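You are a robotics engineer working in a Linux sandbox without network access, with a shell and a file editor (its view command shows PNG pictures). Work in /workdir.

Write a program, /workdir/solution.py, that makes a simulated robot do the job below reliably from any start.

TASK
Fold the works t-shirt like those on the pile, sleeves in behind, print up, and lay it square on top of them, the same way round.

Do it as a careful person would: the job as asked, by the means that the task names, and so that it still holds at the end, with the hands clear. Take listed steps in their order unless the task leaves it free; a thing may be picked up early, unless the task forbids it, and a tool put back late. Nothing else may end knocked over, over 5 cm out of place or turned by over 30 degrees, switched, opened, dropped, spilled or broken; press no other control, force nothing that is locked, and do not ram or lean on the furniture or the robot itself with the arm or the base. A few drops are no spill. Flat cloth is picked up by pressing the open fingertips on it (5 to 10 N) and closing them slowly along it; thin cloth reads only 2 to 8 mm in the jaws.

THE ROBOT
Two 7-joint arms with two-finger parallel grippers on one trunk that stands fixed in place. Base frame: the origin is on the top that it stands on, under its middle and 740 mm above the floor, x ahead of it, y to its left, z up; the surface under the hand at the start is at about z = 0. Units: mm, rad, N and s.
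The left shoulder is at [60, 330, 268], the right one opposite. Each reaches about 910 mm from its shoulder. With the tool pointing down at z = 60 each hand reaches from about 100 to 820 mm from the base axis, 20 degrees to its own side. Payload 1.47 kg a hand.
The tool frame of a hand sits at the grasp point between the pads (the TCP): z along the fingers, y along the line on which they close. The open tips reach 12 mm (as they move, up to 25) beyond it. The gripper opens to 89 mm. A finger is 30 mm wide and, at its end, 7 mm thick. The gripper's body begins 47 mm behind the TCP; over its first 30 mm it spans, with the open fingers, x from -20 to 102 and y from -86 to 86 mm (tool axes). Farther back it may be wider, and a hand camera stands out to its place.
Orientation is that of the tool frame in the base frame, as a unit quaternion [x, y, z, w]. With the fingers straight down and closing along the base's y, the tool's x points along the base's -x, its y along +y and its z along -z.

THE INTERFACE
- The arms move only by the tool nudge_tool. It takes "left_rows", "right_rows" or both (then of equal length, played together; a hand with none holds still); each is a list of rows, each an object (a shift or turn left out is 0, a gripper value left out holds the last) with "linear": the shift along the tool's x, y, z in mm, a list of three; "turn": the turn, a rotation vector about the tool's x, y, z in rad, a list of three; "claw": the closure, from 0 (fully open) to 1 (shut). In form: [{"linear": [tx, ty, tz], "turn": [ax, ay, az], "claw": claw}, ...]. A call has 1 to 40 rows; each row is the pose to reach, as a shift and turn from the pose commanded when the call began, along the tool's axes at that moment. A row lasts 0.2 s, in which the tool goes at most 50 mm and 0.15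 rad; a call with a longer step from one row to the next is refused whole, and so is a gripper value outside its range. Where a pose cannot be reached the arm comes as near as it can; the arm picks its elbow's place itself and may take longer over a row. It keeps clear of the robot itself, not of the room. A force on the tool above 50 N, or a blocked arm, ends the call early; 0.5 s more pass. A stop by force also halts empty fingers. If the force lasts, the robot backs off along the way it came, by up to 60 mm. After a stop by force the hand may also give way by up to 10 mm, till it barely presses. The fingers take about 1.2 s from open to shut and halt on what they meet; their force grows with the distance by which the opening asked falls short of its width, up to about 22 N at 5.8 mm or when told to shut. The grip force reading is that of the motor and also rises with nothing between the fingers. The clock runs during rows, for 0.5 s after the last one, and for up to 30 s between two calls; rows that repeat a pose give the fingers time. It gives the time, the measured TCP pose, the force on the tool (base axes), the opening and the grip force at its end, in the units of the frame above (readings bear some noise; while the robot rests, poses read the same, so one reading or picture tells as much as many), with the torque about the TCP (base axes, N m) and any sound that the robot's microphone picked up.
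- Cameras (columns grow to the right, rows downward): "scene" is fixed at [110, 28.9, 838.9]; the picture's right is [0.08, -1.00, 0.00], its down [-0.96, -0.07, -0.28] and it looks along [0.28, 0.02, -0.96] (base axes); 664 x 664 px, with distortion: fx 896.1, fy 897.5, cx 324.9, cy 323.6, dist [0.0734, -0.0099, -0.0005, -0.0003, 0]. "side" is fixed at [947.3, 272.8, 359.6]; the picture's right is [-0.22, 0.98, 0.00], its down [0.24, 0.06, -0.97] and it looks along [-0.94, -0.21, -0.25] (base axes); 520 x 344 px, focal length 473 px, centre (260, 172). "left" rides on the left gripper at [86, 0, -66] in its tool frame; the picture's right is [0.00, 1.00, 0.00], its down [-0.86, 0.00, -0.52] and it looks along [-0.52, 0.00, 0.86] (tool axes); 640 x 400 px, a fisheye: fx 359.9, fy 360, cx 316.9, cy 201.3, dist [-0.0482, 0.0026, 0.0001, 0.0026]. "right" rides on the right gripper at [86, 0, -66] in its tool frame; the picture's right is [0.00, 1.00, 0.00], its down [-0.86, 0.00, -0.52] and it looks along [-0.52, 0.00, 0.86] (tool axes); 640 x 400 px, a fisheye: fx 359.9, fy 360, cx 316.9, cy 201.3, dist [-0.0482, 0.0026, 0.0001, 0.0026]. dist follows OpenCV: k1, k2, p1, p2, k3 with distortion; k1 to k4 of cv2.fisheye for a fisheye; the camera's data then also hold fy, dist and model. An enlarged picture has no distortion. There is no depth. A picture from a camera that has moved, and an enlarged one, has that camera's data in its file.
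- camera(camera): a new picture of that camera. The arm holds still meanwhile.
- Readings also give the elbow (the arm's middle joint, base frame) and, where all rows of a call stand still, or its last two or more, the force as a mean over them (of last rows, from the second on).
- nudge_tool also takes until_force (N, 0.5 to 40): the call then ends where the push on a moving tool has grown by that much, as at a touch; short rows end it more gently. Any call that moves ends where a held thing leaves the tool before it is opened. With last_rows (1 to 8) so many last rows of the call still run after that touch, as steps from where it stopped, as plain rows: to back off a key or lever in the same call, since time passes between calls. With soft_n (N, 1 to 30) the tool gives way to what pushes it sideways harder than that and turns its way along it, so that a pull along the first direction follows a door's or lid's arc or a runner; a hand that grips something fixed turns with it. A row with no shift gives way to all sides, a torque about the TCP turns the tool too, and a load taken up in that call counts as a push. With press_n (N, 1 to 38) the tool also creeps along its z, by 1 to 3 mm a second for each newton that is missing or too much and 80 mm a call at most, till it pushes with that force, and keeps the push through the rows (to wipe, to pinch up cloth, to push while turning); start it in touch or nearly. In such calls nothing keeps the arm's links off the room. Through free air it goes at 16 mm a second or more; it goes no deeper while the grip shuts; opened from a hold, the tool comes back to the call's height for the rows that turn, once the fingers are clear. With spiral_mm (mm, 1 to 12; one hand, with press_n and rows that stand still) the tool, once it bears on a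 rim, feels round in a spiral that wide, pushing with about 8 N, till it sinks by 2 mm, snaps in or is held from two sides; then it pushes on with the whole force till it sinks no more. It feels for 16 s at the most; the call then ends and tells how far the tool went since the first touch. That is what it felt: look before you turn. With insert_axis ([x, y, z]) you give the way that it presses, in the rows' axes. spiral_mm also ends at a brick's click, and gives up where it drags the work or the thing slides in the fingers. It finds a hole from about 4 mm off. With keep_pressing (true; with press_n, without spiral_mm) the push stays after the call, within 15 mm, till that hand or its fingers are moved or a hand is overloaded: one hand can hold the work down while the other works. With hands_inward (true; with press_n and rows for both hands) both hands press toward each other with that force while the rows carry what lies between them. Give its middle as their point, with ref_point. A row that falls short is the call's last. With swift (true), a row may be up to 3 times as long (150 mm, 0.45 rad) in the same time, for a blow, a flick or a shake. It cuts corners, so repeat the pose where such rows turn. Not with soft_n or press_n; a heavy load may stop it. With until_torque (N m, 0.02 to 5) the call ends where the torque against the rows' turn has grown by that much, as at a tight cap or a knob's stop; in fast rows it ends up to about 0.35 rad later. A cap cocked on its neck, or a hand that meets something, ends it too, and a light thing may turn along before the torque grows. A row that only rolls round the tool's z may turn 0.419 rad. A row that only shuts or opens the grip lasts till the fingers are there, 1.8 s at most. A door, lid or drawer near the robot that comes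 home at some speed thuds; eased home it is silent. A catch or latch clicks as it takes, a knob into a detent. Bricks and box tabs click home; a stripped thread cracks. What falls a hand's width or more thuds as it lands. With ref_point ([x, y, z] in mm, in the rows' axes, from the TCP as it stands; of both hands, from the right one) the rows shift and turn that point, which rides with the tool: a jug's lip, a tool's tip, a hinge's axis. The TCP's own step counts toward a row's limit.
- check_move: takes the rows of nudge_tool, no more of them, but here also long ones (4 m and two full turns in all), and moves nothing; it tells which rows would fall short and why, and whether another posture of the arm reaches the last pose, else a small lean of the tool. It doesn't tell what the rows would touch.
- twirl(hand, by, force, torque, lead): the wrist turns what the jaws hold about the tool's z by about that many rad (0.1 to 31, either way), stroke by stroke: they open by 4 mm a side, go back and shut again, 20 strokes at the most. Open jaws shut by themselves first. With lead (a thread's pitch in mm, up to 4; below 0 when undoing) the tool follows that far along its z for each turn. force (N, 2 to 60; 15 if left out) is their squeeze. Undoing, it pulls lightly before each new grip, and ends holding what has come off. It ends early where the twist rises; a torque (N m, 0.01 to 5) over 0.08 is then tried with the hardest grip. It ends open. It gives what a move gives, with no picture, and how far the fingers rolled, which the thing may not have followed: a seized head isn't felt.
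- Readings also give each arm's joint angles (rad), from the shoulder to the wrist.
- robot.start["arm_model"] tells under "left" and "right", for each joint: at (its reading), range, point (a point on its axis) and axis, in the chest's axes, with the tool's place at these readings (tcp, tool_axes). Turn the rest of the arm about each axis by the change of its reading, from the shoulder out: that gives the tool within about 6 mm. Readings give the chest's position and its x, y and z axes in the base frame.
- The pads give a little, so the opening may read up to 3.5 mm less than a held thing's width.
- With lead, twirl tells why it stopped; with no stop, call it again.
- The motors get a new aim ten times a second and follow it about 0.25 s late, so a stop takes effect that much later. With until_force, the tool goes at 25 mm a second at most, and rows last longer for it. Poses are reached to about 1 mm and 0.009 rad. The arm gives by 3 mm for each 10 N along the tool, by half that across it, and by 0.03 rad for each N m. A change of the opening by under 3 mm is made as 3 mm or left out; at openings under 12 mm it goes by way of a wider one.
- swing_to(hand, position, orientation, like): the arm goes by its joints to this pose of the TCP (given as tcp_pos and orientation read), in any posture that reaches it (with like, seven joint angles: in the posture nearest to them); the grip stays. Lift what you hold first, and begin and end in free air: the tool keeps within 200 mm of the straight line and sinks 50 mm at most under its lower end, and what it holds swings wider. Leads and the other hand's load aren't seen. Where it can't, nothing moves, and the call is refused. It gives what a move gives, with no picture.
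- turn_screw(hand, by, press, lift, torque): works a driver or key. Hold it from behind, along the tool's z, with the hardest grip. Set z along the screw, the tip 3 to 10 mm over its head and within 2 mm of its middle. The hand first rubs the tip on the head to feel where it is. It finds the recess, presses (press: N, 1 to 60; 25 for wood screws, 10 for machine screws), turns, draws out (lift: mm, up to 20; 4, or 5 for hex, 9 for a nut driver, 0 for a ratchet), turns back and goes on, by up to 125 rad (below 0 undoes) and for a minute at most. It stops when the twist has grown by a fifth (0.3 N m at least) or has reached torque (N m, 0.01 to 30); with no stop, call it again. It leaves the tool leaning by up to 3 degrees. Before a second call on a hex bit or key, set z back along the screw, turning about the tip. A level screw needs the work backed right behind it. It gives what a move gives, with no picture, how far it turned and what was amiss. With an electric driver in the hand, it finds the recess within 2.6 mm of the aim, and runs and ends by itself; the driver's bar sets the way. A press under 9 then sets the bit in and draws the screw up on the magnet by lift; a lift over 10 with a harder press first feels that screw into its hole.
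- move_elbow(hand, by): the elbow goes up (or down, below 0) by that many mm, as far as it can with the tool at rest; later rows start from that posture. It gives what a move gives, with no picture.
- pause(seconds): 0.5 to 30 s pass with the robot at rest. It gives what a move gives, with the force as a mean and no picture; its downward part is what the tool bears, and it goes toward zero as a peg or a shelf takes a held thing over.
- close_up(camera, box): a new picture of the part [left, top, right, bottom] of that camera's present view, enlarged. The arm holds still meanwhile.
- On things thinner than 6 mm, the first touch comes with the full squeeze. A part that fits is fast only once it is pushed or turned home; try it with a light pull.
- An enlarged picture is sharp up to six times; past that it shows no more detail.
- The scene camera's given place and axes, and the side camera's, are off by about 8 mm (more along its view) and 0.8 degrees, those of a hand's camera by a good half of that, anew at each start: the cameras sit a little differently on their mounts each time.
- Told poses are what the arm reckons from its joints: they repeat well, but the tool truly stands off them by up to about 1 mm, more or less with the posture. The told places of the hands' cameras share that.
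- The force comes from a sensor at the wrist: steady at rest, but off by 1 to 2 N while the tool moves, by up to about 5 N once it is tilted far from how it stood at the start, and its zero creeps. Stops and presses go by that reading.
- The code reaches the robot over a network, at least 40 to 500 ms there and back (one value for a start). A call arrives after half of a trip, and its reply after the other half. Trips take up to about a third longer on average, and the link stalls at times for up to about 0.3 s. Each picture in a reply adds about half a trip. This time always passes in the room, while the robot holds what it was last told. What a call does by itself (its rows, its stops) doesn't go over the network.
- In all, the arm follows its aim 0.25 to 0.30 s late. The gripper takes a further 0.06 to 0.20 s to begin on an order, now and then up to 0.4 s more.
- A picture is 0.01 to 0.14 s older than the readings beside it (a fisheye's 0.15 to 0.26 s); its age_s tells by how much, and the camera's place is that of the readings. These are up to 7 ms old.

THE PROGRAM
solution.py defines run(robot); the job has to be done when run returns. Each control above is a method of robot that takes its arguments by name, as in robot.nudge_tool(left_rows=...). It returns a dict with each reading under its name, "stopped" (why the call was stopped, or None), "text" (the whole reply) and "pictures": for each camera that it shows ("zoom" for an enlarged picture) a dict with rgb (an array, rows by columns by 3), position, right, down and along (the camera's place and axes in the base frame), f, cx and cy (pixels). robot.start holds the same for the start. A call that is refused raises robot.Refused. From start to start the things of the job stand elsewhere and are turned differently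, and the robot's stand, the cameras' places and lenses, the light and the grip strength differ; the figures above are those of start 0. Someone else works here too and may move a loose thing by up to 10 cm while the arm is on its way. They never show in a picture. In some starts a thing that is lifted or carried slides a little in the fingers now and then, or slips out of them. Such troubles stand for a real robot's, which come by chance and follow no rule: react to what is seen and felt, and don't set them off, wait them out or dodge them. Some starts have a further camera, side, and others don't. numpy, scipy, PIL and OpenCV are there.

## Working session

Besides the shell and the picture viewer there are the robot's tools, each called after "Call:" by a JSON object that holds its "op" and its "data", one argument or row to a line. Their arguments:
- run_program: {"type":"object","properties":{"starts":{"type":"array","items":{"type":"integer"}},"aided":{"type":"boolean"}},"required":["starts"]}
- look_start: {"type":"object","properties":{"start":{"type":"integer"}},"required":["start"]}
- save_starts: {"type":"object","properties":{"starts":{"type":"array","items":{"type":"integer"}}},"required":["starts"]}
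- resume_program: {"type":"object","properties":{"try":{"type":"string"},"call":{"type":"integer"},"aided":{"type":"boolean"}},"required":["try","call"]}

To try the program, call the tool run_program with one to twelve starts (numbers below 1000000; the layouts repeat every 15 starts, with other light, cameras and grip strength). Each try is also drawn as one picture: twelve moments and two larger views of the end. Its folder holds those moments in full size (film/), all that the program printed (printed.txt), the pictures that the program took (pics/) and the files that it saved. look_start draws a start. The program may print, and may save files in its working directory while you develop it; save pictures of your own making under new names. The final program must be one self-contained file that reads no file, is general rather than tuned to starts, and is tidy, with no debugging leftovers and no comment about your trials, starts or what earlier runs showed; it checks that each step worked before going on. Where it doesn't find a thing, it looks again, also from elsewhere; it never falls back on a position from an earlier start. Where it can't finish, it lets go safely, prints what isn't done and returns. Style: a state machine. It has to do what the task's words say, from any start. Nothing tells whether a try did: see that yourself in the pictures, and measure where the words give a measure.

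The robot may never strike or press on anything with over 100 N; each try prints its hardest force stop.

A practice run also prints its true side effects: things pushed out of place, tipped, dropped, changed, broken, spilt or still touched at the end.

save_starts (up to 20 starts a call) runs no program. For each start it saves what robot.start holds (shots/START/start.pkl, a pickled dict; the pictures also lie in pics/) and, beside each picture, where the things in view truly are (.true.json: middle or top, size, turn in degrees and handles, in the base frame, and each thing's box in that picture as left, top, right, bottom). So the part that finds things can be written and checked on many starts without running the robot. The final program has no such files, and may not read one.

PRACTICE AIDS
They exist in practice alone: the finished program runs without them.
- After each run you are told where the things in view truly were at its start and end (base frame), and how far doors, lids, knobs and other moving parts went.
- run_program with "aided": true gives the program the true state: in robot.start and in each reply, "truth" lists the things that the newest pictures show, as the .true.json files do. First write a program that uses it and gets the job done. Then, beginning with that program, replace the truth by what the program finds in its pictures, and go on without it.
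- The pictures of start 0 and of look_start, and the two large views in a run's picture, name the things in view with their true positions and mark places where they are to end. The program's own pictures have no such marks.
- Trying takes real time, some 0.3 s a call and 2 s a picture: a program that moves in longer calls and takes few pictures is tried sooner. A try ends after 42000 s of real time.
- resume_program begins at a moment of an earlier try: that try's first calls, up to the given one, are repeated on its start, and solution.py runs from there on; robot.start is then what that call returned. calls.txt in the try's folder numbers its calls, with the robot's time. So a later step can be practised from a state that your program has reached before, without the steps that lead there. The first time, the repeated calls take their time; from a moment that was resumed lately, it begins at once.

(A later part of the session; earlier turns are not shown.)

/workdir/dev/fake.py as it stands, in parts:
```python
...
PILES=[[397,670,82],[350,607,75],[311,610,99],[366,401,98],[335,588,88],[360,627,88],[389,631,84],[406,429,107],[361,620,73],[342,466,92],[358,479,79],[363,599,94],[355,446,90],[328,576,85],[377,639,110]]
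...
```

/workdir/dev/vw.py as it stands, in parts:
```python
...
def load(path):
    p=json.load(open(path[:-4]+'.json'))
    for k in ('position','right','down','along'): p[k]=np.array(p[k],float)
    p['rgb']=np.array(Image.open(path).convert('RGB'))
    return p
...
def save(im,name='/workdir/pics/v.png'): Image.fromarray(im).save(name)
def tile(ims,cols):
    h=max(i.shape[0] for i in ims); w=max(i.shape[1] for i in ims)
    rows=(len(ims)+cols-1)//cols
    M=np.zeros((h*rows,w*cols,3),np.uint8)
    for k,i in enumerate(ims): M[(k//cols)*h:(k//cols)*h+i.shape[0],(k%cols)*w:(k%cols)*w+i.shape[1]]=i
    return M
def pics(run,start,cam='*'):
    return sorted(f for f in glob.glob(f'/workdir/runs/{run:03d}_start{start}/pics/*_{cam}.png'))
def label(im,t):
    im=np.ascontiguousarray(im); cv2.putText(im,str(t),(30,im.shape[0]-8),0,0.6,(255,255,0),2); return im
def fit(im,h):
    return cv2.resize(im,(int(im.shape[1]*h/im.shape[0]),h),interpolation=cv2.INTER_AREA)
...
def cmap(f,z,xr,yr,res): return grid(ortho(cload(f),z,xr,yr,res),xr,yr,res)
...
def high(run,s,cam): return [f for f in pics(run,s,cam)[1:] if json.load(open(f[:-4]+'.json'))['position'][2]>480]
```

```bash
cd /workdir; cat dev/main.py | head -c 29000
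```

```text
"""Fold the t-shirt like those on the pile and lay it square on top of them.

The shirt is pinched at the shoulder and the hem on the line of one side fold and held up, so that this side and its
sleeve drop behind. Laid down with a reversal, it folds over the other side too and lies as a strip, print up. The strip
is then pinched at both edges on the line of the cross fold, lifted, turned and laid on the pile, collar first. Where
the right arm cannot reach that far, the left hand draws the folded shirt the rest of the way.

Lengths are in mm, angles in degrees. A hand's pose is [x, y, z, yaw, lean towards x, lean towards y].
"""
import re
from itertools import combinations

import cv2
import numpy as np
from scipy.optimize import least_squares
from scipy.spatial.transform import Rotation

HANDS = ("left", "right")
SHOULDER = {"left": np.array([60.0, 330, 268]), "right": np.array([60.0, -330, 268])}
YAW_MIDDLE = {"left": 152.0, "right": -175.0}   # yaw, from the arm's bearing, with the last joint in mid range
FINGERS_DOWN = np.diag([-1.0, 1.0, -1.0])
WIDE_OPEN = 89.0
TIP = 24.0              # from the TCP to the tips of the shut fingers
LOW_REACH = 862.0       # level distance from its shoulder to which a hand brings its tips
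PILE_TOP = 39.0

RES, FAR, LEFT = 1.5, 690.0, 1050.0             # the top view: mm a cell, and its first cell
GRID = np.stack(np.meshgrid(np.arange(FAR, 40, -RES), np.arange(LEFT, -800, -RES), indexing="ij"), -1)
#DEV<
import time
LOG = open("log.txt", "w")
T0 = time.time()
TUNE = {}
def say(*a):
    print(*a, file=LOG, flush=True)
def rd(v):
    return np.round(np.asarray(v, float)).astype(int).tolist()
#DEV>


class Setback(Exception):
    """A step did not work out."""


# ---------------------------------------------------------------- geometry

def norm(v):
    return np.linalg.norm(v, axis=-1)


def unit(v):
    return np.asarray(v, float) / norm(v)


def bearing(v):
    return np.degrees(np.arctan2(v[1], v[0]))


def way(degrees):
    return np.array([np.cos(np.radians(degrees)), np.sin(np.radians(degrees))])


def nearest_turn(degrees, to, period=360):
    return to + (degrees - to + period / 2) % period - period / 2


def pose(xy, z, yaw, lean=(0, 0)):
    return np.array([xy[0], xy[1], z, yaw, lean[0], lean[1]], float)


def shifted(q, xy=(0, 0), z=0):
    return q + [xy[0], xy[1], z, 0, 0, 0]


def axes(q):
    tilt = Rotation.from_rotvec(np.radians([q[5], -q[4], 0]))
    return (tilt * Rotation.from_euler("z", q[3], degrees=True)).as_matrix() @ FINGERS_DOWN


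def wrist(hand, q):
    """The middle of the wrist, from the shoulder."""
    z = axes(q)[:, 2]
    w = q[:3] - 247 * z - SHOULDER[hand]
    return w - 76 * unit(w - (w @ z) * z)


def elbow_x(hand, q):
    w = wrist(hand, q)
    d, level = norm(w), norm(w[:2])
    rise = np.arctan2(w[2], level) + np.arccos(np.clip((298 ** 2 + d * d - 351 ** 2) / (2 * 298 * d), -1, 1))
    return SHOULDER[hand][0] + 298 * np.cos(rise) * w[0] / level


def eased(hand, q):
    """The pose, leaned so that the arm reaches it and the elbow stays off the back of the bench."""
    q = q.copy()
    out = unit(q[:2] - SHOULDER[hand][:2])
    while elbow_x(hand, q) < -60 and q[4:] @ out > -40:
        q[4:] -= 2 * out
    while norm(wrist(hand, q)) > 632 and q[4:] @ out < 70:
        q[4:] += 2 * out
    return q


def holding(hand, xy, z, yaw, lean=(0, 0)):
    """A pose with the fingertips at the given point."""
    q = pose(xy, z, yaw, lean)
    for _ in range(3):
        q[:3] = np.r_[xy, z] - TIP * axes(q)[:, 2]
        q = eased(hand, q)
    return q


def pinching(hand, xy, z, yaw):
    """A pose with both fingertips on the surface at height z, leaned only about the line on which they close."""
    out = xy - SHOULDER[hand][:2]
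    side = way(yaw) * np.sign(way(yaw) @ out)
    for lean in [-20] if norm(out) < 200 else range(0, 50, 5):
        q = pose(xy, z + 28, yaw, lean * side)
        if norm(wrist(hand, q)) < 630:
            break
    R = axes(q)
    q[2] = z - TIP * R[2, 2] + 15 * abs(R[2, 0])
    q[:2] -= 12 * R[:2, 2]
    return q


# ---------------------------------------------------------------- seeing

def camera_frame(picture):
    return np.array([picture["right"], picture["down"], picture["along"]], float).T


def corrected(picture, error):
    """The picture with its camera put right by a mount error: a shift in mm and a turn in tenths of a degree."""
    R = camera_frame(picture)
    right, down, along = (R @ Rotation.from_rotvec(np.radians(error[3:] / 10)).as_matrix()).T
    return dict(picture, position=picture["position"] + R @ error[:3], right=right, down=down, along=along)


def project(picture, points):
    """Columns and rows of points in a hand camera's fisheye picture."""
    x, y, z = np.moveaxis((points - picture["position"]) @ camera_frame(picture), -1, 0)
    r = np.hypot(x, y) + 1e-9
    t = np.arctan2(r, z)
    scale = t * np.polyval([*picture["dist"][::-1], 1], t * t) / r
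    column = np.where(t < 1.25, picture["cx"] + picture["f"] * x * scale, -1e4)
    return column.astype(np.float32), (picture["cy"] + picture["fy"] * y * scale).astype(np.float32)


def square(n):
    return np.ones((n, n), np.uint8)


class View:
    """A picture laid out on the level plane at height z, as if seen from above."""

    def __init__(self, picture, z):
        columns, rows = project(picture, np.dstack([GRID, np.full(GRID.shape[:2], z)]))
        rgb = cv2.remap(picture["rgb"], columns, rows, cv2.INTER_LINEAR).astype(np.float32)
        self.red, green, blue = np.moveaxis(cv2.GaussianBlur(rgb, (0, 0), 0.8), -1, 0)
        self.light = (self.red + green + blue) / 3
        self.blueness = (blue - self.red) / (blue + self.red + 20)
        self.cloth = cv2.morphologyEx((self.blueness > 0.1).astype(np.uint8), cv2.MORPH_OPEN, square(3))


def outlines(*views, least=30000):
    """The outlines of the cloth that any of the views shows."""
    cloth = np.max([view.cloth for view in views], axis=0)
    found = cv2.findContours(cloth, cv2.RETR_EXTERNAL, cv2.CHAIN_APPROX_NONE)[0]
    return [GRID[c[:, 0, 1], c[:, 0, 0]] for c in found if cv2.contourArea(c) * RES ** 2 > least]


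def area(outline):
    return cv2.contourArea(outline.astype(np.float32))


def middle(outline):
    m = cv2.moments(outline.astype(np.float32))
    return np.array([m["m10"], m["m01"]]) / m["m00"]


def outline_near(xy, *views):
    found = outlines(*views)
    if not found:
        raise Setback("no cloth in sight")
    return min(found, key=lambda outline: norm(middle(outline) - xy))


def furthest(points, degrees):
    return points[np.argmax(points @ way(degrees))]


def edge_point(outline, corner, distance, degrees):
    """Of the outline's points at this distance from a corner, the one furthest in the given direction."""
    return furthest(outline[abs(norm(outline - corner) - distance) < RES], degrees)


class Box:
    """A rectangle on the table. Its size is [along, across] its bearing."""

    def __init__(self, centre, turn, size):
        self.centre, self.turn, self.size = np.asarray(centre, float), turn, np.asarray(size, float)
        self.axes = np.array([way(turn), way(turn + 90)])

    @classmethod
    def around(cls, points, about):
        turn = nearest_turn(cv2.minAreaRect(points.astype(np.float32))[2], about, 90)
        frame = cls((0, 0), turn, (0, 0))
        low, high = frame.local(points).min(0), frame.local(points).max(0)
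        return cls(frame.point(*(low + high) / 2), turn, high - low)

    def local(self, points):
        return (points - self.centre) @ self.axes.T

    def point(self, along, across):
        return self.centre + np.array([along, across]) @ self.axes

    def __repr__(self): return f"Box({rd(self.centre)} {self.turn:.1f} {rd(self.size)})"  #DEV


def filled(outline):
    mask = np.zeros(GRID.shape[:2], np.uint8)
    return cv2.fillPoly(mask, [np.int32(([FAR, LEFT] - outline)[:, ::-1] / RES + 0.5)], 1)


def lettering(view, outline, about):
    """The box of the print inside an outline, or None."""
    inside = cv2.erode(filled(outline), square(7)) > 0
    white = inside & (view.red > 1.9 * np.median(view.red[inside])) & (abs(view.blueness) < 0.12)
    n, labels, stats, _ = cv2.connectedComponentsWithStats(cv2.morphologyEx(white.astype(np.uint8), cv2.MORPH_CLOSE, square(7)))
    if n < 2 or stats[1:, cv2.CC_STAT_AREA].max() * RES ** 2 < 2500:
        return None
    return Box.around(GRID[labels == 1 + np.argmax(stats[1:, cv2.CC_STAT_AREA])], about)


def shared_points(a, b):
    """Spots on the cloth that two views both show, at their places in each."""
    def texture(view):
        log = np.log(view.light + 20)
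        return np.clip(128 + 500 * (log - cv2.GaussianBlur(log, (0, 0), 8)), 0, 255).astype(np.uint8)

    clear = cv2.erode(((a.light > 45) & (b.light > 45)).astype(np.uint8), square(21)) & cv2.dilate(a.cloth, square(9))
    first, second = texture(a), texture(b)
    p = cv2.goodFeaturesToTrack(first, 150, 0.03, 10, mask=clear, blockSize=7)
    if p is None:
        return np.zeros((2, 0, 2))
    q, found, _ = cv2.calcOpticalFlowPyrLK(first, second, p, None, winSize=(21, 21), maxLevel=3)
    back = cv2.calcOpticalFlowPyrLK(second, first, q, None, winSize=(21, 21), maxLevel=3)[0]
    good = (found[:, 0] > 0) & (norm(back - p)[:, 0] < 0.5)
    return [FAR, LEFT] - RES * np.array([p[good, 0, ::-1], q[good, 0, ::-1]])


def mount_errors(shots, z=10):
    """The errors of the hand cameras' mounts with which the rays to shared spots meet best."""
    views = [View(picture, z) for _, picture in shots]
    pairs = [(i, j, *shared_points(views[i], views[j])) for i, j in combinations(range(len(shots)), 2)]

    def rays(k, xy, errors):
        hand, told = shots[k]
        true = corrected(told, errors.reshape(2, 6)[HANDS.index(hand)])
        d = (np.c_[xy, np.full(len(xy), z)] - told["position"]) @ camera_frame(told) @ camera_frame(true).T
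        slope = d[:, :2] / d[:, 2:]
        return true["position"][:2] + slope * (z - true["position"][2]), slope

    def misfit(errors):
        parts = [np.tile(errors / 40, 100)]     # small errors are likelier; spread out, this escapes the robust loss
        for i, j, in_i, in_j in pairs:
            (p, s), (q, t) = rays(i, in_i, errors), rays(j, in_j, errors)
            gap, spread = p - q, s - t
            rise = -(gap * spread).sum(1) / ((spread ** 2).sum(1) + 0.001)
            parts.append((gap + rise[:, None] * spread).ravel() / 3)
        return np.concatenate(parts)

    return dict(zip(HANDS, least_squares(misfit, np.zeros(12), loss="cauchy").x.reshape(2, 6)))


# ---------------------------------------------------------------- moving

def between(start, end, speed):
    """For each hand, the poses of the rows of a straight move."""
    rows = 1
    for hand in end:
        d = end[hand] - start[hand]
        turns = [Rotation.from_matrix(axes(start[hand] + s * d)) for s in np.linspace(0, 1, 9)]
        turn = 8 * max((a.inv() * b).magnitude() for a, b in zip(turns, turns[1:]))
        rows = max(rows, int(np.ceil(norm(d[:3]) / (0.2 * speed))), int(np.ceil(turn / 0.145)))
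    return {hand: list(np.linspace(start[hand], end[hand], rows + 1)[1:]) for hand in end}


class Arms:
    """Moves the hands by poses in the base frame and keeps the newest readings."""

    def __init__(self, robot):
        self.robot = robot
        self.readings = dict(robot.start)
        self.yaw = {hand: YAW_MIDDLE[hand] + bearing(self.position(hand) - SHOULDER[hand]) for hand in HANDS}
        self.calls = 0  #DEV

    def call(self, control, **arguments):
        self.calls += 1  #DEV
        try:
            reply = getattr(self.robot, control)(**arguments)
        except self.robot.Refused as refusal:
            raise Setback(f"a move was refused ({refusal})") from None
        self.readings.update(reply)
        if control != "camera": self.log(control[:5], reply)  #DEV
        return reply

    def position(self, hand):
        return np.array(self.readings[hand + "_tcp_pos"], float)

    def rotation(self, hand):
        return Rotation.from_quat(self.readings[hand + "_orientation"]).as_matrix()

    def force(self, hand):
        return np.array(self.readings[hand + "_wrist_force"], float)

    def width(self, hand):
        return self.readings[hand + "_grip_width"]

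    def at(self, hand):
        p, R = self.position(hand), self.rotation(hand)
        level = norm(R[:2, 2])
        lean = R[:2, 2] / max(level, 1e-9) * np.degrees(np.arctan2(level, -R[2, 2]))
        upright = axes(pose(p, 0, 0, lean)).T @ R
        return pose(p, p[2], nearest_turn(-bearing(upright[:, 0]), self.yaw[hand]), lean)

    def row(self, hand, q, opening):
        R = self.rotation(hand)
        row = {"linear": (R.T @ (q[:3] - self.position(hand))).tolist(),
               "turn": Rotation.from_matrix(R.T @ axes(q)).as_rotvec().tolist()}
        return row if opening is None else dict(row, claw=1 - opening / WIDE_OPEN)

    def play(self, paths, opening=None, **options):
        """Runs through a pose a row. After a row that falls short it carries on from where the hands are."""
        shortfalls = 0
        while any(paths.values()):
            rows = {hand + "_rows": [self.row(hand, q, opening) for q in path[:40]] for hand, path in paths.items()}
            reply = self.call("nudge_tool", **rows, **options)
            short = [int(re.search(r"row (\d+)", why).group(1)) for key, why in reply.items() if "out of reach" in key]
            done = min(short + [len(path[:40]) for path in paths.values()])
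            self.yaw.update({hand: path[done - 1][3] for hand, path in paths.items()})
            shortfalls += bool(short)
            if reply["stopped"] or shortfalls > 8:
                raise Setback(f"a move ended early ({reply['stopped'] or 'out of reach'})")
            paths = {hand: path[done:] for hand, path in paths.items()}
            if short and any(paths.values()):
                link = between({hand: self.at(hand) for hand in paths},
                               {hand: path[:2][-1] for hand, path in paths.items()}, 200)
                paths = {hand: link[hand] + path[2:] for hand, path in paths.items()}

    def go(self, *goals, speed=230, opening=None, **options):
        """Moves straight from goal to goal. Each gives a pose for the same hands."""
        start = {hand: self.at(hand) for hand in goals[0]}
        paths = {hand: [] for hand in start}
        for goal in goals:
            end = {hand: eased(hand, q) if q[2] > 100 else q for hand, q in goal.items()}
            for hand, part in between(start, end, speed).items():
                paths[hand] += part
            start = end
        self.play(paths, opening, **options)

    def swing(self, hand, q):
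        """Goes to a pose by the joints, into the posture with the elbow up."""
        q = eased(hand, q)
        towards, sign = bearing(wrist(hand, q)), -1 if hand == "left" else 1
        like = [sign * np.radians(towards), 0, 0, 1.7, 0, 1.4, -sign * np.radians(q[3] - towards - YAW_MIDDLE[hand])]
        self.call("swing_to", hand=hand, position=q[:3].tolist(), like=[float(v) for v in like],
                  orientation=Rotation.from_matrix(axes(q)).as_quat().tolist())
        self.yaw[hand] = q[3]

    def picture(self, hand):
        picture = self.call("camera", camera=hand)["pictures"][hand]
        return dict(picture, position=np.array(picture["position"], float))

    def hover(self, grips, opening):
        for hand, q in grips.items():
            y = max(q[1], 100) if hand == "left" else min(q[1], -150)
            self.swing(hand, pose((max(q[0], 340), y), 230, q[3]))
        self.go({hand: shifted(q, z=100) for hand, q in grips.items()},
                {hand: shifted(q, z=45) for hand, q in grips.items()}, opening=opening)

    def pinch(self, grips, opening, press=7):
        self.go({hand: shifted(q, z=7) for hand, q in grips.items()}, speed=100, opening=opening)
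        rows = [{"claw": 1 - opening / WIDE_OPEN}] * 3 + [{"claw": 1.0}]
        self.call("nudge_tool", **{hand + "_rows": rows for hand in grips}, press_n=press)

    def release(self, hands, opening=34):
        paths = {}
        for hand in hands:
            q = self.at(hand)
            back = 70 * unit([0, 0, 0.3] - axes(q)[:, 2])
            paths[hand] = [shifted(q, share * back[:2], share * back[2]) for share in (0, 0.12, 0.45, 1)]
        self.play(paths, opening)

    def tension(self):
        return (self.force("right") - self.force("left")) @ unit(self.position("left") - self.position("right")) / 2

    def tighten(self, tension, most):
        """Moves the hands apart until the cloth between them pulls so hard. Returns by how much."""
        gone = 0.0
        while self.tension() < tension - 0.4 and gone < most:
            step = np.clip((tension - self.tension()) / 0.4, 3, 12)
            out = step / 2 * unit((self.position("left") - self.position("right"))[:2])
            self.go({"left": shifted(self.at("left"), out), "right": shifted(self.at("right"), -out)})
            gone += step
            say("   tension", round(gone), round(self.tension(), 1), round(norm(self.position("left") - self.position("right"))))  #DEV
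        return gone
#DEV<

    def log(self, tag, reply):
        L = self.readings
        short = [k[:5] + " " + v[:110] for k, v in reply.items() if "out of reach" in k]
        say(f"#{self.calls} {tag} {L['time_s']:.0f}/{time.time()-T0:.0f}", *[f"|{rd(self.at(h))} F{self.force(h).round(1).tolist()} w{self.width(h)}".replace(", ", ",") for h in HANDS], short or "", (reply.get("stopped") or "")[:120], reply.get("sound") or "")

    def snap(self, *cams):
        for c in cams:
            if c in self.robot.start["pictures"]:
                self.call("camera", camera=c)
        self.truth()

    def truth(self):
        for t in self.readings.get("truth", []):
            if "own_corners" in t:
                say("   truth", *[str(rd(t[k])).replace(", ", ",") for k in ("own_corners", "neck", "top_z", "corners")])
#DEV>


# ---------------------------------------------------------------- the job

def from_behind(y, x=380):
    """A viewing pose with the camera on the robot's side of the fingers."""
    return pose((x, y), 450, 0, (-22, 0))


def from_ahead(hand, xy, turn=0, lean=14):
    """A viewing pose with the camera on the far side of the fingers."""
    return pose(xy, 430, turn + (180 if hand == "left" else -180), lean * way(turn))


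class Job:
    """Each state is a method that does one step, checks it and returns the next state."""

    def __init__(self, robot):
        self.arms = Arms(robot)
        self.errors = {hand: np.zeros(6) for hand in HANDS}

    def view(self, hand, z):
        return View(corrected(self.arms.picture(hand), self.errors[hand]), z)

    def survey(self):
        arms, shots = self.arms, []

        def shoot(hand, q):
            arms.swing(hand, q)
            shots.append((hand, arms.picture(hand)))
            return shots[-1][1]

        first = [shoot("left", from_behind(480)), shoot("right", from_behind(-50))]
        found = sorted(outlines(*[View(picture, 15) for picture in first]), key=area)
        if len(found) < 2:
            raise Setback("the shirt and the pile are not both in sight")
        shirt, pile = found[-1], Box.around(found[-2], 0)
        shoot("right", from_ahead("right", (380, -220)))
        y = furthest(shirt, 50)[1]
        of_shirt = [shoot("left", from_behind(y)), shoot("left", from_ahead("left", (380, y)))]
        of_pile = shoot("left", from_ahead("left", pile.centre, pile.turn, 22))
        self.errors = mount_errors(shots)
        self.pile = Box.around(outline_near(pile.centre, View(corrected(of_pile, self.errors["left"]), 34)), 0)
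        self.shirt = outline_near(middle(shirt), *[View(corrected(p, self.errors["left"]), 6) for p in of_shirt])
        say("pile", self.pile, "errors", {h: rd(e) for h, e in self.errors.items()})  #DEV
        return self.take_shirt

    def take_shirt(self):
        arms = self.arms
        corner, cuff = furthest(self.shirt, 50), furthest(self.shirt, 120)
        hem = bearing(edge_point(self.shirt, corner, 90, -20) - corner) + 90
        top = bearing(edge_point(self.shirt, cuff, 240, 180) - edge_point(self.shirt, cuff, 170, 180)) + 90
        at_hem = corner + 104 * way(hem - 90) - 16 * way(hem)
        at_shoulder = edge_point(self.shirt, cuff, TUNE["cuff"], 180) + 11 * way(top)
        say("grips", rd(corner), rd(cuff), rd([hem, top]), rd(at_hem), rd(at_shoulder))  #DEV
        grips = {"left": pinching("left", at_shoulder, 0, top + 172), "right": pinching("right", at_hem, 0, hem)}
        arms.hover(grips, 36)
        arms.snap("left", "right")  #DEV
        arms.pinch(grips, 36)
        if min(arms.width(hand) for hand in HANDS) < 1:
            raise Setback("a pinch came up empty")
        return self.fold_sides

    def fold_sides(self):
        arms = self.arms
        pile_edge = min(self.pile.point(s * self.pile.size[0] / 2, -self.pile.size[1] / 2)[1] for s in (-1, 1))
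        self.collar_y = min(pile_edge - 35, 290)
        y = {"left": self.collar_y - 40, "right": self.collar_y - 630}
        tilt = {"left": TUNE.get("tilt", 0), "right": 0}

        def spread(x, z, lean, tilted=0):
            return {hand: pose((x, y[hand]), z + tilted * tilt[hand], 90 if hand == "left" else -90, (lean, 0)) for hand in HANDS}

        start = {hand: arms.at(hand) for hand in HANDS}
        hang = spread(*TUNE["hang"], 1)
        halfway = {hand: pose((start[hand] + hang[hand])[:2] / 2, 370, (start[hand][3] + hang[hand][3]) / 2, (10, 0)) for hand in HANDS}
        arms.go({"left": shifted(start["left"], z=80), "right": shifted(start["right"], z=60)}, halfway, hang)
        arms.tighten(TUNE["T"], 55)
        y = {hand: arms.position(hand)[1] for hand in HANDS}
        arms.snap("side", "scene")  #DEV
        x, z, lean = TUNE["hang"]
        if TUNE.get("shake") == "z":
            rows = [spread(x, z + dz, lean) for dz in (-110, -110, 0, 0, -110, -110, 0, 0, -110, -110, 0, 0)]
        if TUNE.get("shake") == "x":
            rows = [spread(x + dx, z, lean) for dx in (-110, -110, 0, 0, -110, -110, 0, 0, -110, -110, 0, 0)]
        if TUNE.get("shake") == "y":
            now = spread(x, z, lean)
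            rows = [{"left": shifted(now["left"], (0, -d)), "right": shifted(now["right"], (0, d))} for d in (70, 140, 140, 70, 0, 0, 70, 140, 140, 70, 0, 0)]
        if TUNE.get("shake"):
            arms.play({hand: [row[hand] for row in rows] for hand in HANDS}, swift=True)
            arms.tighten(TUNE["T"], 12)
            y = {hand: arms.position(hand)[1] for hand in HANDS}
            arms.snap("side", "scene")  #DEV
        B = 285
        if TUNE.get("low"):
            arms.go(spread(670, 330, 25), spread(600, 150, 0), spread(300, 110, -20), speed=200)
            arms.snap("side", "scene")  #DEV
            arms.go(spread(B - 50, 200, -20), spread(B - 60, 295, -22), speed=200)
        elif x < 640:
            arms.go(spread(540, 420, 25, 1), spread(400, 310, 0, 1), spread(B - 60, 295, -22), speed=200)
        else:
            arms.go(spread(670, 320, 25, 1), spread(430, 300, 0, 1), spread(B - 60, 295, -22), speed=200)
        arms.snap("side", "scene")  #DEV
        arms.go(spread(B, 290, -22), spread(B + 95, 212, -25), spread(B + 195, 117, -30), spread(B + 275, 42, -30), speed=160)
        arms.snap("left", "right")  #DEV
        arms.release(HANDS)
        self.strip_x = B + 140
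        return self.measure_strip

    def measure_strip(self):
        arms = self.arms
        arms.go({hand: pose((480, arms.position(hand)[1]), 260, arms.at(hand)[3]) for hand in HANDS}, opening=WIDE_OPEN)
        arms.swing("left", from_ahead("left", (self.strip_x, self.collar_y - 130)))
        arms.swing("right", from_ahead("right", (self.strip_x, self.collar_y - 520)))
        views = [self.view(hand, 10) for hand in HANDS]
        arms.snap("side")  #DEV
        outline = outline_near((self.strip_x, self.collar_y - 330), *views)
        strip = Box.around(outline, -90)
        points = strip.local(outline)
        points[:, 0] += strip.size[0] / 2
        stations = np.arange(70, 560, 20)
        edges = np.array([np.percentile(points[abs(points[:, 0] - v) < 10, 1], [15, 85]) for v in stations])
        slope, offset = np.polyfit(stations, edges.mean(1), 1)
        self.width = np.median(np.diff(edges[(stations > 300) & (stations < 440)]))
        v = self.pile.size[0] + TUNE["long"]
        self.cross = Box(strip.point(v - strip.size[0] / 2, offset + slope * v), strip.turn + np.degrees(slope), (0, self.width))
        letters = lettering(views[0], outline, -90)
        say("strip", strip, self.cross, "widths", rd(np.diff(edges)[::3, 0]), "print", letters, letters and rd(self.cross.local(letters.centre)))  #DEV
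        if not (600 < strip.size[0] < 720 and 220 < self.width < 340):
            raise Setback("the sides are not folded")
        return self.take_strip

    def take_strip(self):
        arms, cross = self.arms, self.cross
        self.half = self.width / 2 - TUNE["inset"]
        grips = {"left": pinching("left", cross.point(0, self.half), 3, cross.turn + 270),
                 "right": pinching("right", cross.point(0, -self.half), 3, cross.turn - 90)}
        arms.hover(grips, 55)
        arms.snap("left", "right")  #DEV
        arms.pinch(grips, 55)
        if min(arms.width(hand) for hand in HANDS) < 1:
            raise Setback("a pinch came up empty")
        return self.lay_on_pile

    def laying_place(self):
        """The place nearest to the pile where both hands can lay the shirt."""
        length, width = self.pile.size
        base = SHOULDER["left"][:2]
        shifts = np.array([(x, y) for x in range(-100, 61, 5) for y in range(-400, 1, 5)], float)
        for shift in shifts[np.argsort(norm(shifts))]:
            place = Box(self.pile.centre + shift, self.pile.turn, self.pile.size)
            in_reach = norm(place.point(length / 2 - 10, -self.half) - SHOULDER["right"][:2]) < LOW_REACH
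            off_base = min(norm(place.point(-length / 2, across) - base) for across in np.linspace(-width, width, 9) / 2)
            if in_reach and off_base > 100:
                return place
        raise Setback("the pile is out of reach")

    def lay_on_pile(self):
        arms, cross = self.arms, self.cross
        place = self.place = self.laying_place()
        length = self.pile.size[0] + 5
        say("place", place)  #DEV

        def pair(xy, turn, z, back):
            across, lean = self.half * way(turn + 90), -back * way(turn)
            return {"left": holding("left", xy + across, z, turn + 270, lean),
                    "right": holding("right", xy - across, z, turn - 90, lean)}

        arms.go(pair(cross.point(-10, 0), cross.turn, 60, 0), pair(cross.point(-60, 0), cross.turn, 200, 0), speed=180)
        self.half += arms.tighten(TUNE["T2"], 20) / 2
        arms.go(pair(cross.point(-170, 0), -60, 400, 0), pair(np.array([400, 200]), -20, 425, 10),
                pair(place.point(110 - length / 2, 0), place.turn, 425, 20),
                pair(place.point(-length / 2, 0), place.turn, PILE_TOP + length + 15, 25), speed=180)
        arms.snap("side", "scene", "left")  #DEV
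        path = [(0.10, 0.92), (0.33, 0.74), (0.56, 0.53), (0.83, 0.21), (0.965, 0.06)]
        arms.go(*[pair(place.point((s - 0.5) * length, 0), place.turn, PILE_TOP + z * length, 25) for s, z in path], speed=160)
        arms.snap("side")  #DEV
        arms.release(HANDS)
        arms.go({"left": shifted(arms.at("left"), z=60), "right": pose((480, 120), 250, -90, (0, 25))}, opening=WIDE_OPEN)
        arms.swing("right", pose((430, -100), 260, -90, (0, 0)))
        return self.draw_onto_pile

    def look_at_packet(self):
        self.arms.swing("left", from_ahead("left", self.pile.centre, self.pile.turn, 22))
        view = self.view("left", 55)
        outline = outline_near(self.pile.centre, view)
        letters = lettering(view, outline, 0)
        self.arms.snap("side")  #DEV
        say("packet", Box.around(outline, 0), "print", letters, letters and rd(self.pile.local(letters.centre)))  #DEV

    def draw_onto_pile(self):
        arms, pile, place = self.arms, self.pile, self.place
        self.look_at_packet()
        shift = pile.centre - place.centre
        if norm(shift) < 15:
            return None
        heading = place.axes @ unit(shift)
        along = heading[0] / heading[1] * self.width / 2
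        style = TUNE["drag"]
        inset, yaw, opening = {"edge": (14, 180, 55), "along": (20, 270, 50), "press": (35, 270, 80)}[style]
        grip = pinching("left", place.point(along, self.width / 2 - inset), PILE_TOP + 8, place.turn + yaw)
        arms.hover({"left": grip}, opening)
        arms.snap("left")  #DEV
        if style == "press":
            arms.go({"left": shifted(grip, z=7)}, speed=100)
        
```

```bash
cd /workdir; cat dev/main.py | tail -c +28900; cat dev/vw.py; cat dev/build.py; ls runs | tail -40; ls runs/012_start0 runs/012_start0/pics
```

```text
EV
        if style == "press":
            arms.go({"left": shifted(grip, z=7)}, speed=100)
            arms.call("nudge_tool", left_rows=[{}] * 4, press_n=5)
            arms.go({"left": shifted(arms.at("left"), shift)}, speed=70, press_n=5)
            arms.go({"left": shifted(arms.at("left"), z=70)})
        else:
            arms.pinch({"left": grip}, opening)
            q = arms.at("left")
            arms.go({"left": shifted(q, z=6)}, {"left": shifted(q, shift, 6)}, speed=80)
            arms.snap("side")  #DEV
            arms.release(["left"], opening)
        arms.go({"left": shifted(arms.at("left"), z=80)}, opening=WIDE_OPEN)
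        self.look_at_packet()
        return None


def run(robot):
    job = Job(robot)
#DEV<
    t = [t for t in robot.start["truth"] if "own_corners" in t][0]
    TUNE.update(cuff=218, hang=(660, 470, 55), T=3, long=10, inset=22, T2=2, drag="edge")
    TUNE.update(VARIANTS[LAYOUTS.index((int(t["centre"][0]), int(t["centre"][1])))])
    say(TUNE)
#DEV>
    state = job.survey
    try:
        while state:
            say("==", state.__name__)  #DEV
            state = state()
    except Setback as setback:
        print(f"Not done: {setback}")
        job.arms.snap("side", "scene")  #DEV
#DEV<
LAYOUTS = [(329,128),(327,36),(319,43),(308,-146),(333,86),(345,77),(343,70),(320,-158),(348,75),(325,-90),(342,-59),(326,44),(309,-99),(317,69),(332,46)]
IN = (600, 540, 50)
VARIANTS = {0: dict(drag="edge"), 1: dict(T=5.5, drag="along", cuff=212), 2: dict(shake="z", drag="press"), 3: dict(shake="x", T=4.5, cuff=212),
            5: dict(low=1, drag="along"), 6: dict(low=1, T=5, drag="edge", cuff=212), 7: dict(shake="y", T=4), 8: dict(hang=IN, T=4, drag="press", cuff=212),
            11: dict(hang=IN, shake="z", T=5, drag="along"), 12: dict(tilt=30, T=4, cuff=212), 13: dict(tilt=-30, T=4, drag="edge"), 14: dict(shake="z", low=1, T=5, drag="edge", cuff=212)}
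#DEV>
import sys, json, glob, os
from lib import *
from PIL import Image
def load(path):
    p=json.load(open(path[:-4]+'.json'))
    for k in ('position','right','down','along'): p[k]=np.array(p[k],float)
    p['rgb']=np.array(Image.open(path).convert('RGB'))
    return p
def grid(im,xr,yr,res,step=100):
    im=im.copy()
    for x in range(int(np.ceil(xr[0]/step))*step,int(xr[1])+1,step):
        r=int((xr[1]-x)/res); 
        cv2.putText(im,str(x),(2,r+4),0,0.4,(255,0,0),1)
        for y in range(int(np.ceil(yr[0]/step))*step,int(yr[1])+1,step):
            c=int((yr[1]-y)/res); cv2.drawMarker(im,(c,r),(255,0,0),cv2.MARKER_CROSS,5,1)
    for y in range(int(np.ceil(yr[0]/step))*step,int(yr[1])+1,step):
        c=int((yr[1]-y)/res); cv2.putText(im,str(y),(c-14,12),0,0.4,(255,0,0),1)
    return im
def omap(path,z=3,xr=(-50,750),yr=(-700,950),res=1.5):
    return grid(ortho(load(path),z,xr,yr,res),xr,yr,res)
def save(im,name='/workdir/pics/v.png'): Image.fromarray(im).save(name)
def tile(ims,cols):
    h=max(i.shape[0] for i in ims); w=max(i.shape[1] for i in ims)
    rows=(len(ims)+cols-1)//cols
    M=np.zeros((h*rows,w*cols,3),np.uint8)
    for k,i in enumerate(ims): M[(k//cols)*h:(k//cols)*h+i.shape[0],(k%cols)*w:(k%cols)*w+i.shape[1]]=i
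    return M
def pics(run,start,cam='*'):
    return sorted(f for f in glob.glob(f'/workdir/runs/{run:03d}_start{start}/pics/*_{cam}.png'))
def label(im,t):
    im=np.ascontiguousarray(im); cv2.putText(im,str(t),(30,im.shape[0]-8),0,0.6,(255,255,0),2); return im
def fit(im,h):
    return cv2.resize(im,(int(im.shape[1]*h/im.shape[0]),h),interpolation=cv2.INTER_AREA)
def both(fl,fr,z=3,xr=(50,720),yr=(-620,480),res=2.0):
    a,c=ortho(load(fl),z,xr,yr,res),ortho(load(fr),z,xr,yr,res)
    ys=np.arange(yr[1],yr[0],-res)[None,:]
    mid=(load(fl)['position'][1]+load(fr)['position'][1])/2
    da,dc=a.max(2)<45,c.max(2)<45
    use=np.where(da&~dc,False,np.where(dc&~da,True,ys>mid))
    return grid(np.where(use[...,None],a,c),xr,yr,res)
def start_truth(s):
    for f in glob.glob(f'/workdir/shots/{s%15}/pics/*.true.json'):
        for t in json.load(open(f))['things']:
            if 'own_corners' in t: return t
def mark(im,p,xr,yr,res,c=(255,255,0),r=3):
    cv2.circle(im,(int(round((yr[1]-p[1])/res)),int(round((xr[1]-p[0])/res))),r,c,1)
import ast,re
def errs(run,s):
    for l in open(f'/workdir/runs/{run:03d}_start{s}/log.txt'):
        if 'errors' in l: return {k:np.array(v,float) for k,v in ast.literal_eval(l.split('errors')[1].strip()).items()}
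def cload(f):
    import cal
    m=re.search(r'(\d+)_start(\d+)',f); p=load(f)
    return cal.corrected(p,errs(int(m[1]),int(m[2]))['left' if 'left' in os.path.basename(f) else 'right'])
def cmap(f,z,xr,yr,res): return grid(ortho(cload(f),z,xr,yr,res),xr,yr,res)
def cboth(fl,fr,z,xr,yr,res):
    pl,pr=cload(fl),cload(fr); a,c=ortho(pl,z,xr,yr,res),ortho(pr,z,xr,yr,res)
    ys=np.arange(yr[1],yr[0],-res)[None,:]; mid=(pl['position'][1]+pr['position'][1])/2
    da,dc=a.max(2)<45,c.max(2)<45
    return grid(np.where(np.where(da&~dc,False,np.where(dc&~da,True,ys>mid))[...,None],a,c),xr,yr,res)
def high(run,s,cam): return [f for f in pics(run,s,cam)[1:] if json.load(open(f[:-4]+'.json'))['position'][2]>480]
import re,sys
s=open('/workdir/dev/main.py').read()
if len(sys.argv)>1:
    s=re.sub(r'#DEV<\n.*?#DEV>\n','',s,flags=re.S)
    s=''.join(l for l in s.splitlines(True) if '#DEV' not in l)
    s=re.sub(r'\n{4,}','\n\n\n',s).rstrip()+'\n'
open('/workdir/solution.py','w').write(s)
009_start6
009_start7
009_start8
009_start9
010_start0
010_start1
010_start11
010_start12
010_start13
010_start14
010_start2
010_start3
010_start5
010_start6
010_start7
010_start8
011_start0
011_start1
011_start11
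011_start12
011_start13
011_start14
011_start2
011_start3
011_start5
011_start6
011_start7
011_start8
012_start0
012_start1
012_start11
012_start12
012_start13
012_start14
012_start2
012_start3
012_start5
012_start6
012_start7
012_start8
runs/012_start0:
calls.txt
film
film.png
log.txt
pics
printed.txt
solution.py

runs/012_start0/pics:
000_left.json
000_left.png
000_right.json
000_right.png
000_scene.json
000_scene.png
000_side.json
000_side.png
002_left.json
002_left.png
004_right.json
004_right.png
007_right.json
007_right.png
009_left.json
009_left.png
012_left.json
012_left.png
014_left.json
014_left.png
020_left.json
020_left.png
021_right.json
021_right.png
038_side.json
038_side.png
039_scene.json
039_scene.png
041_side.json
041_side.png
042_scene.json
042_scene.png
044_left.json
044_left.png
045_right.json
045_right.png
052_left.json
052_left.png
053_right.json
053_right.png
054_side.json
054_side.png
059_left.json
059_left.png
060_right.json
060_right.png
075_side.json
075_side.png
076_scene.json
076_scene.png
077_left.json
077_left.png
080_side.json
080_side.png
087_left.json
087_left.png
088_side.json
088_side.png
091_left.json
091_left.png
096_side.json
096_side.png
101_left.json
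101_left.png
102_side.json
102_side.png
```

```bash
cd /workdir/dev; cat > /tmp/a.py <<'E'
from vw import *
ims=[]
for s in (0,):
    for f in pics(12,s,'side')[1:7]:
        ims.append(label(cv2.resize(load(f)['rgb'],(650,430)),os.path.basename(f)))
    for f in pics(12,s,'scene')[1:4]:
        ims.append(label(fit(load(f)['rgb'],430),os.path.basename(f)))
save(tile(ims,3))
E
./py /tmp/a.py
```

```text
(no output)
```

View /workdir/pics/v.png

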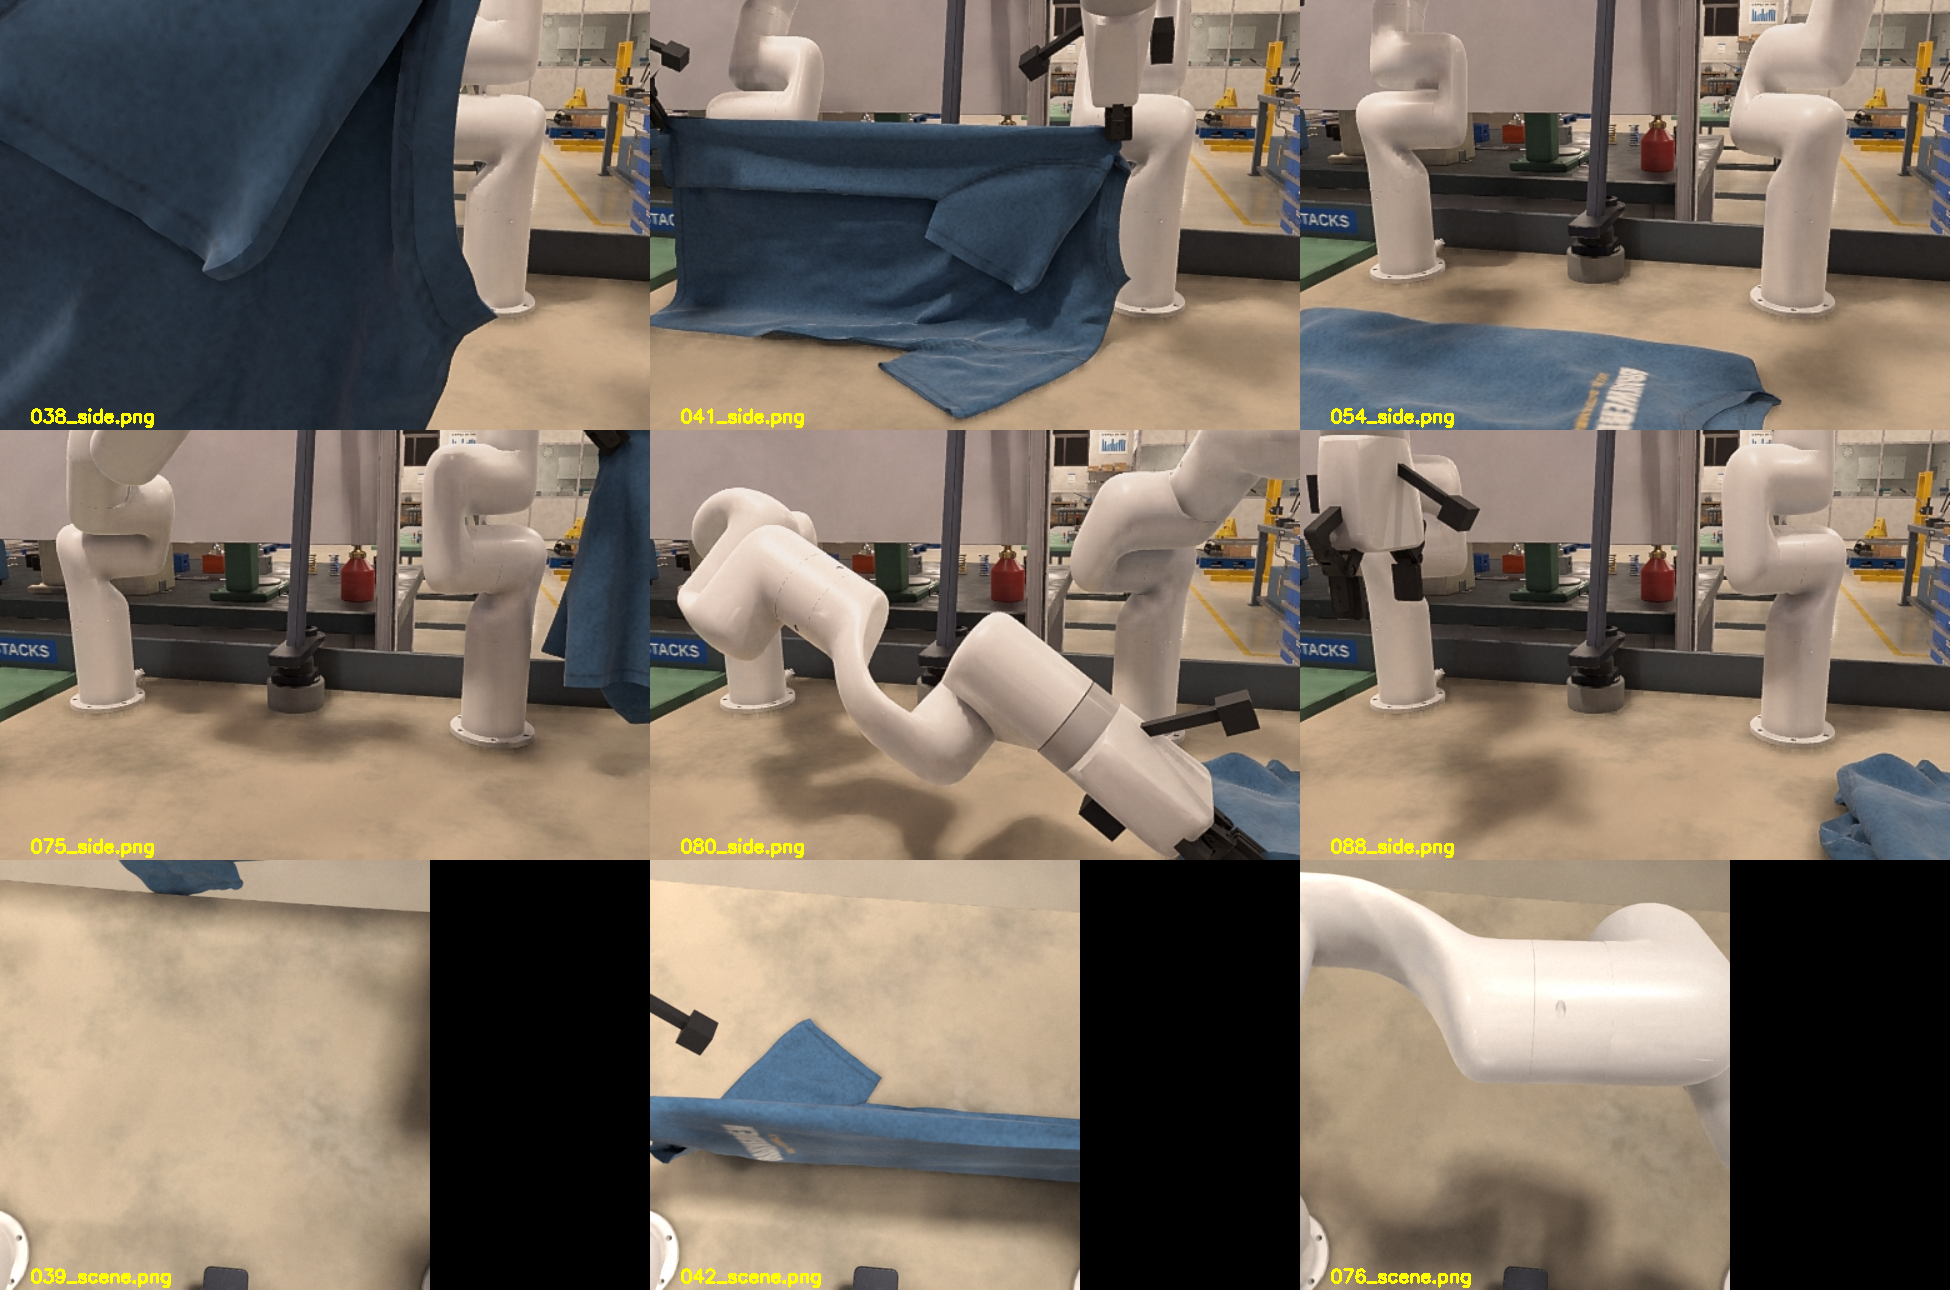

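```bash
cd /workdir/dev; cat > /tmp/a.py <<'E'
from vw import *
from fake import PILES
ims=[]
for s in (0,1,2,5,6,7,8,11,12,13,14):
    H=high(12,s,'left')
    cand=[f for f in H if int(os.path.basename(f)[:3])>70]
    print(s,[os.path.basename(f) for f in cand])
    # first look at packet
    for f in cand:
        p=load(f)
        if p['along'][2]<-0.8:
            break
    x,y,_=PILES[s]
    ims.append(label(cmap(f,55,(x-260,x+260),(y-300,y+220),1.1),f"{s} {os.path.basename(f)}"))
save(tile(ims,4))
E
./py /tmp/a.py
```

```text
0 ['077_left.png', '087_left.png', '101_left.png']
1 ['079_left.png', '093_left.png']
2 ['084_left.png', '093_left.png', '106_left.png']
5 ['081_left.png', '090_left.png', '104_left.png']
6 ['077_left.png', '086_left.png', '100_left.png']
7 ['080_left.png', '089_left.png', '103_left.png']
8 ['073_left.png', '082_left.png', '095_left.png']
11 ['076_left.png', '085_left.png', '099_left.png']
12 ['078_left.png', '087_left.png']
13 ['075_left.png', '084_left.png', '098_left.png']
14 ['082_left.png', '091_left.png', '105_left.png']
```

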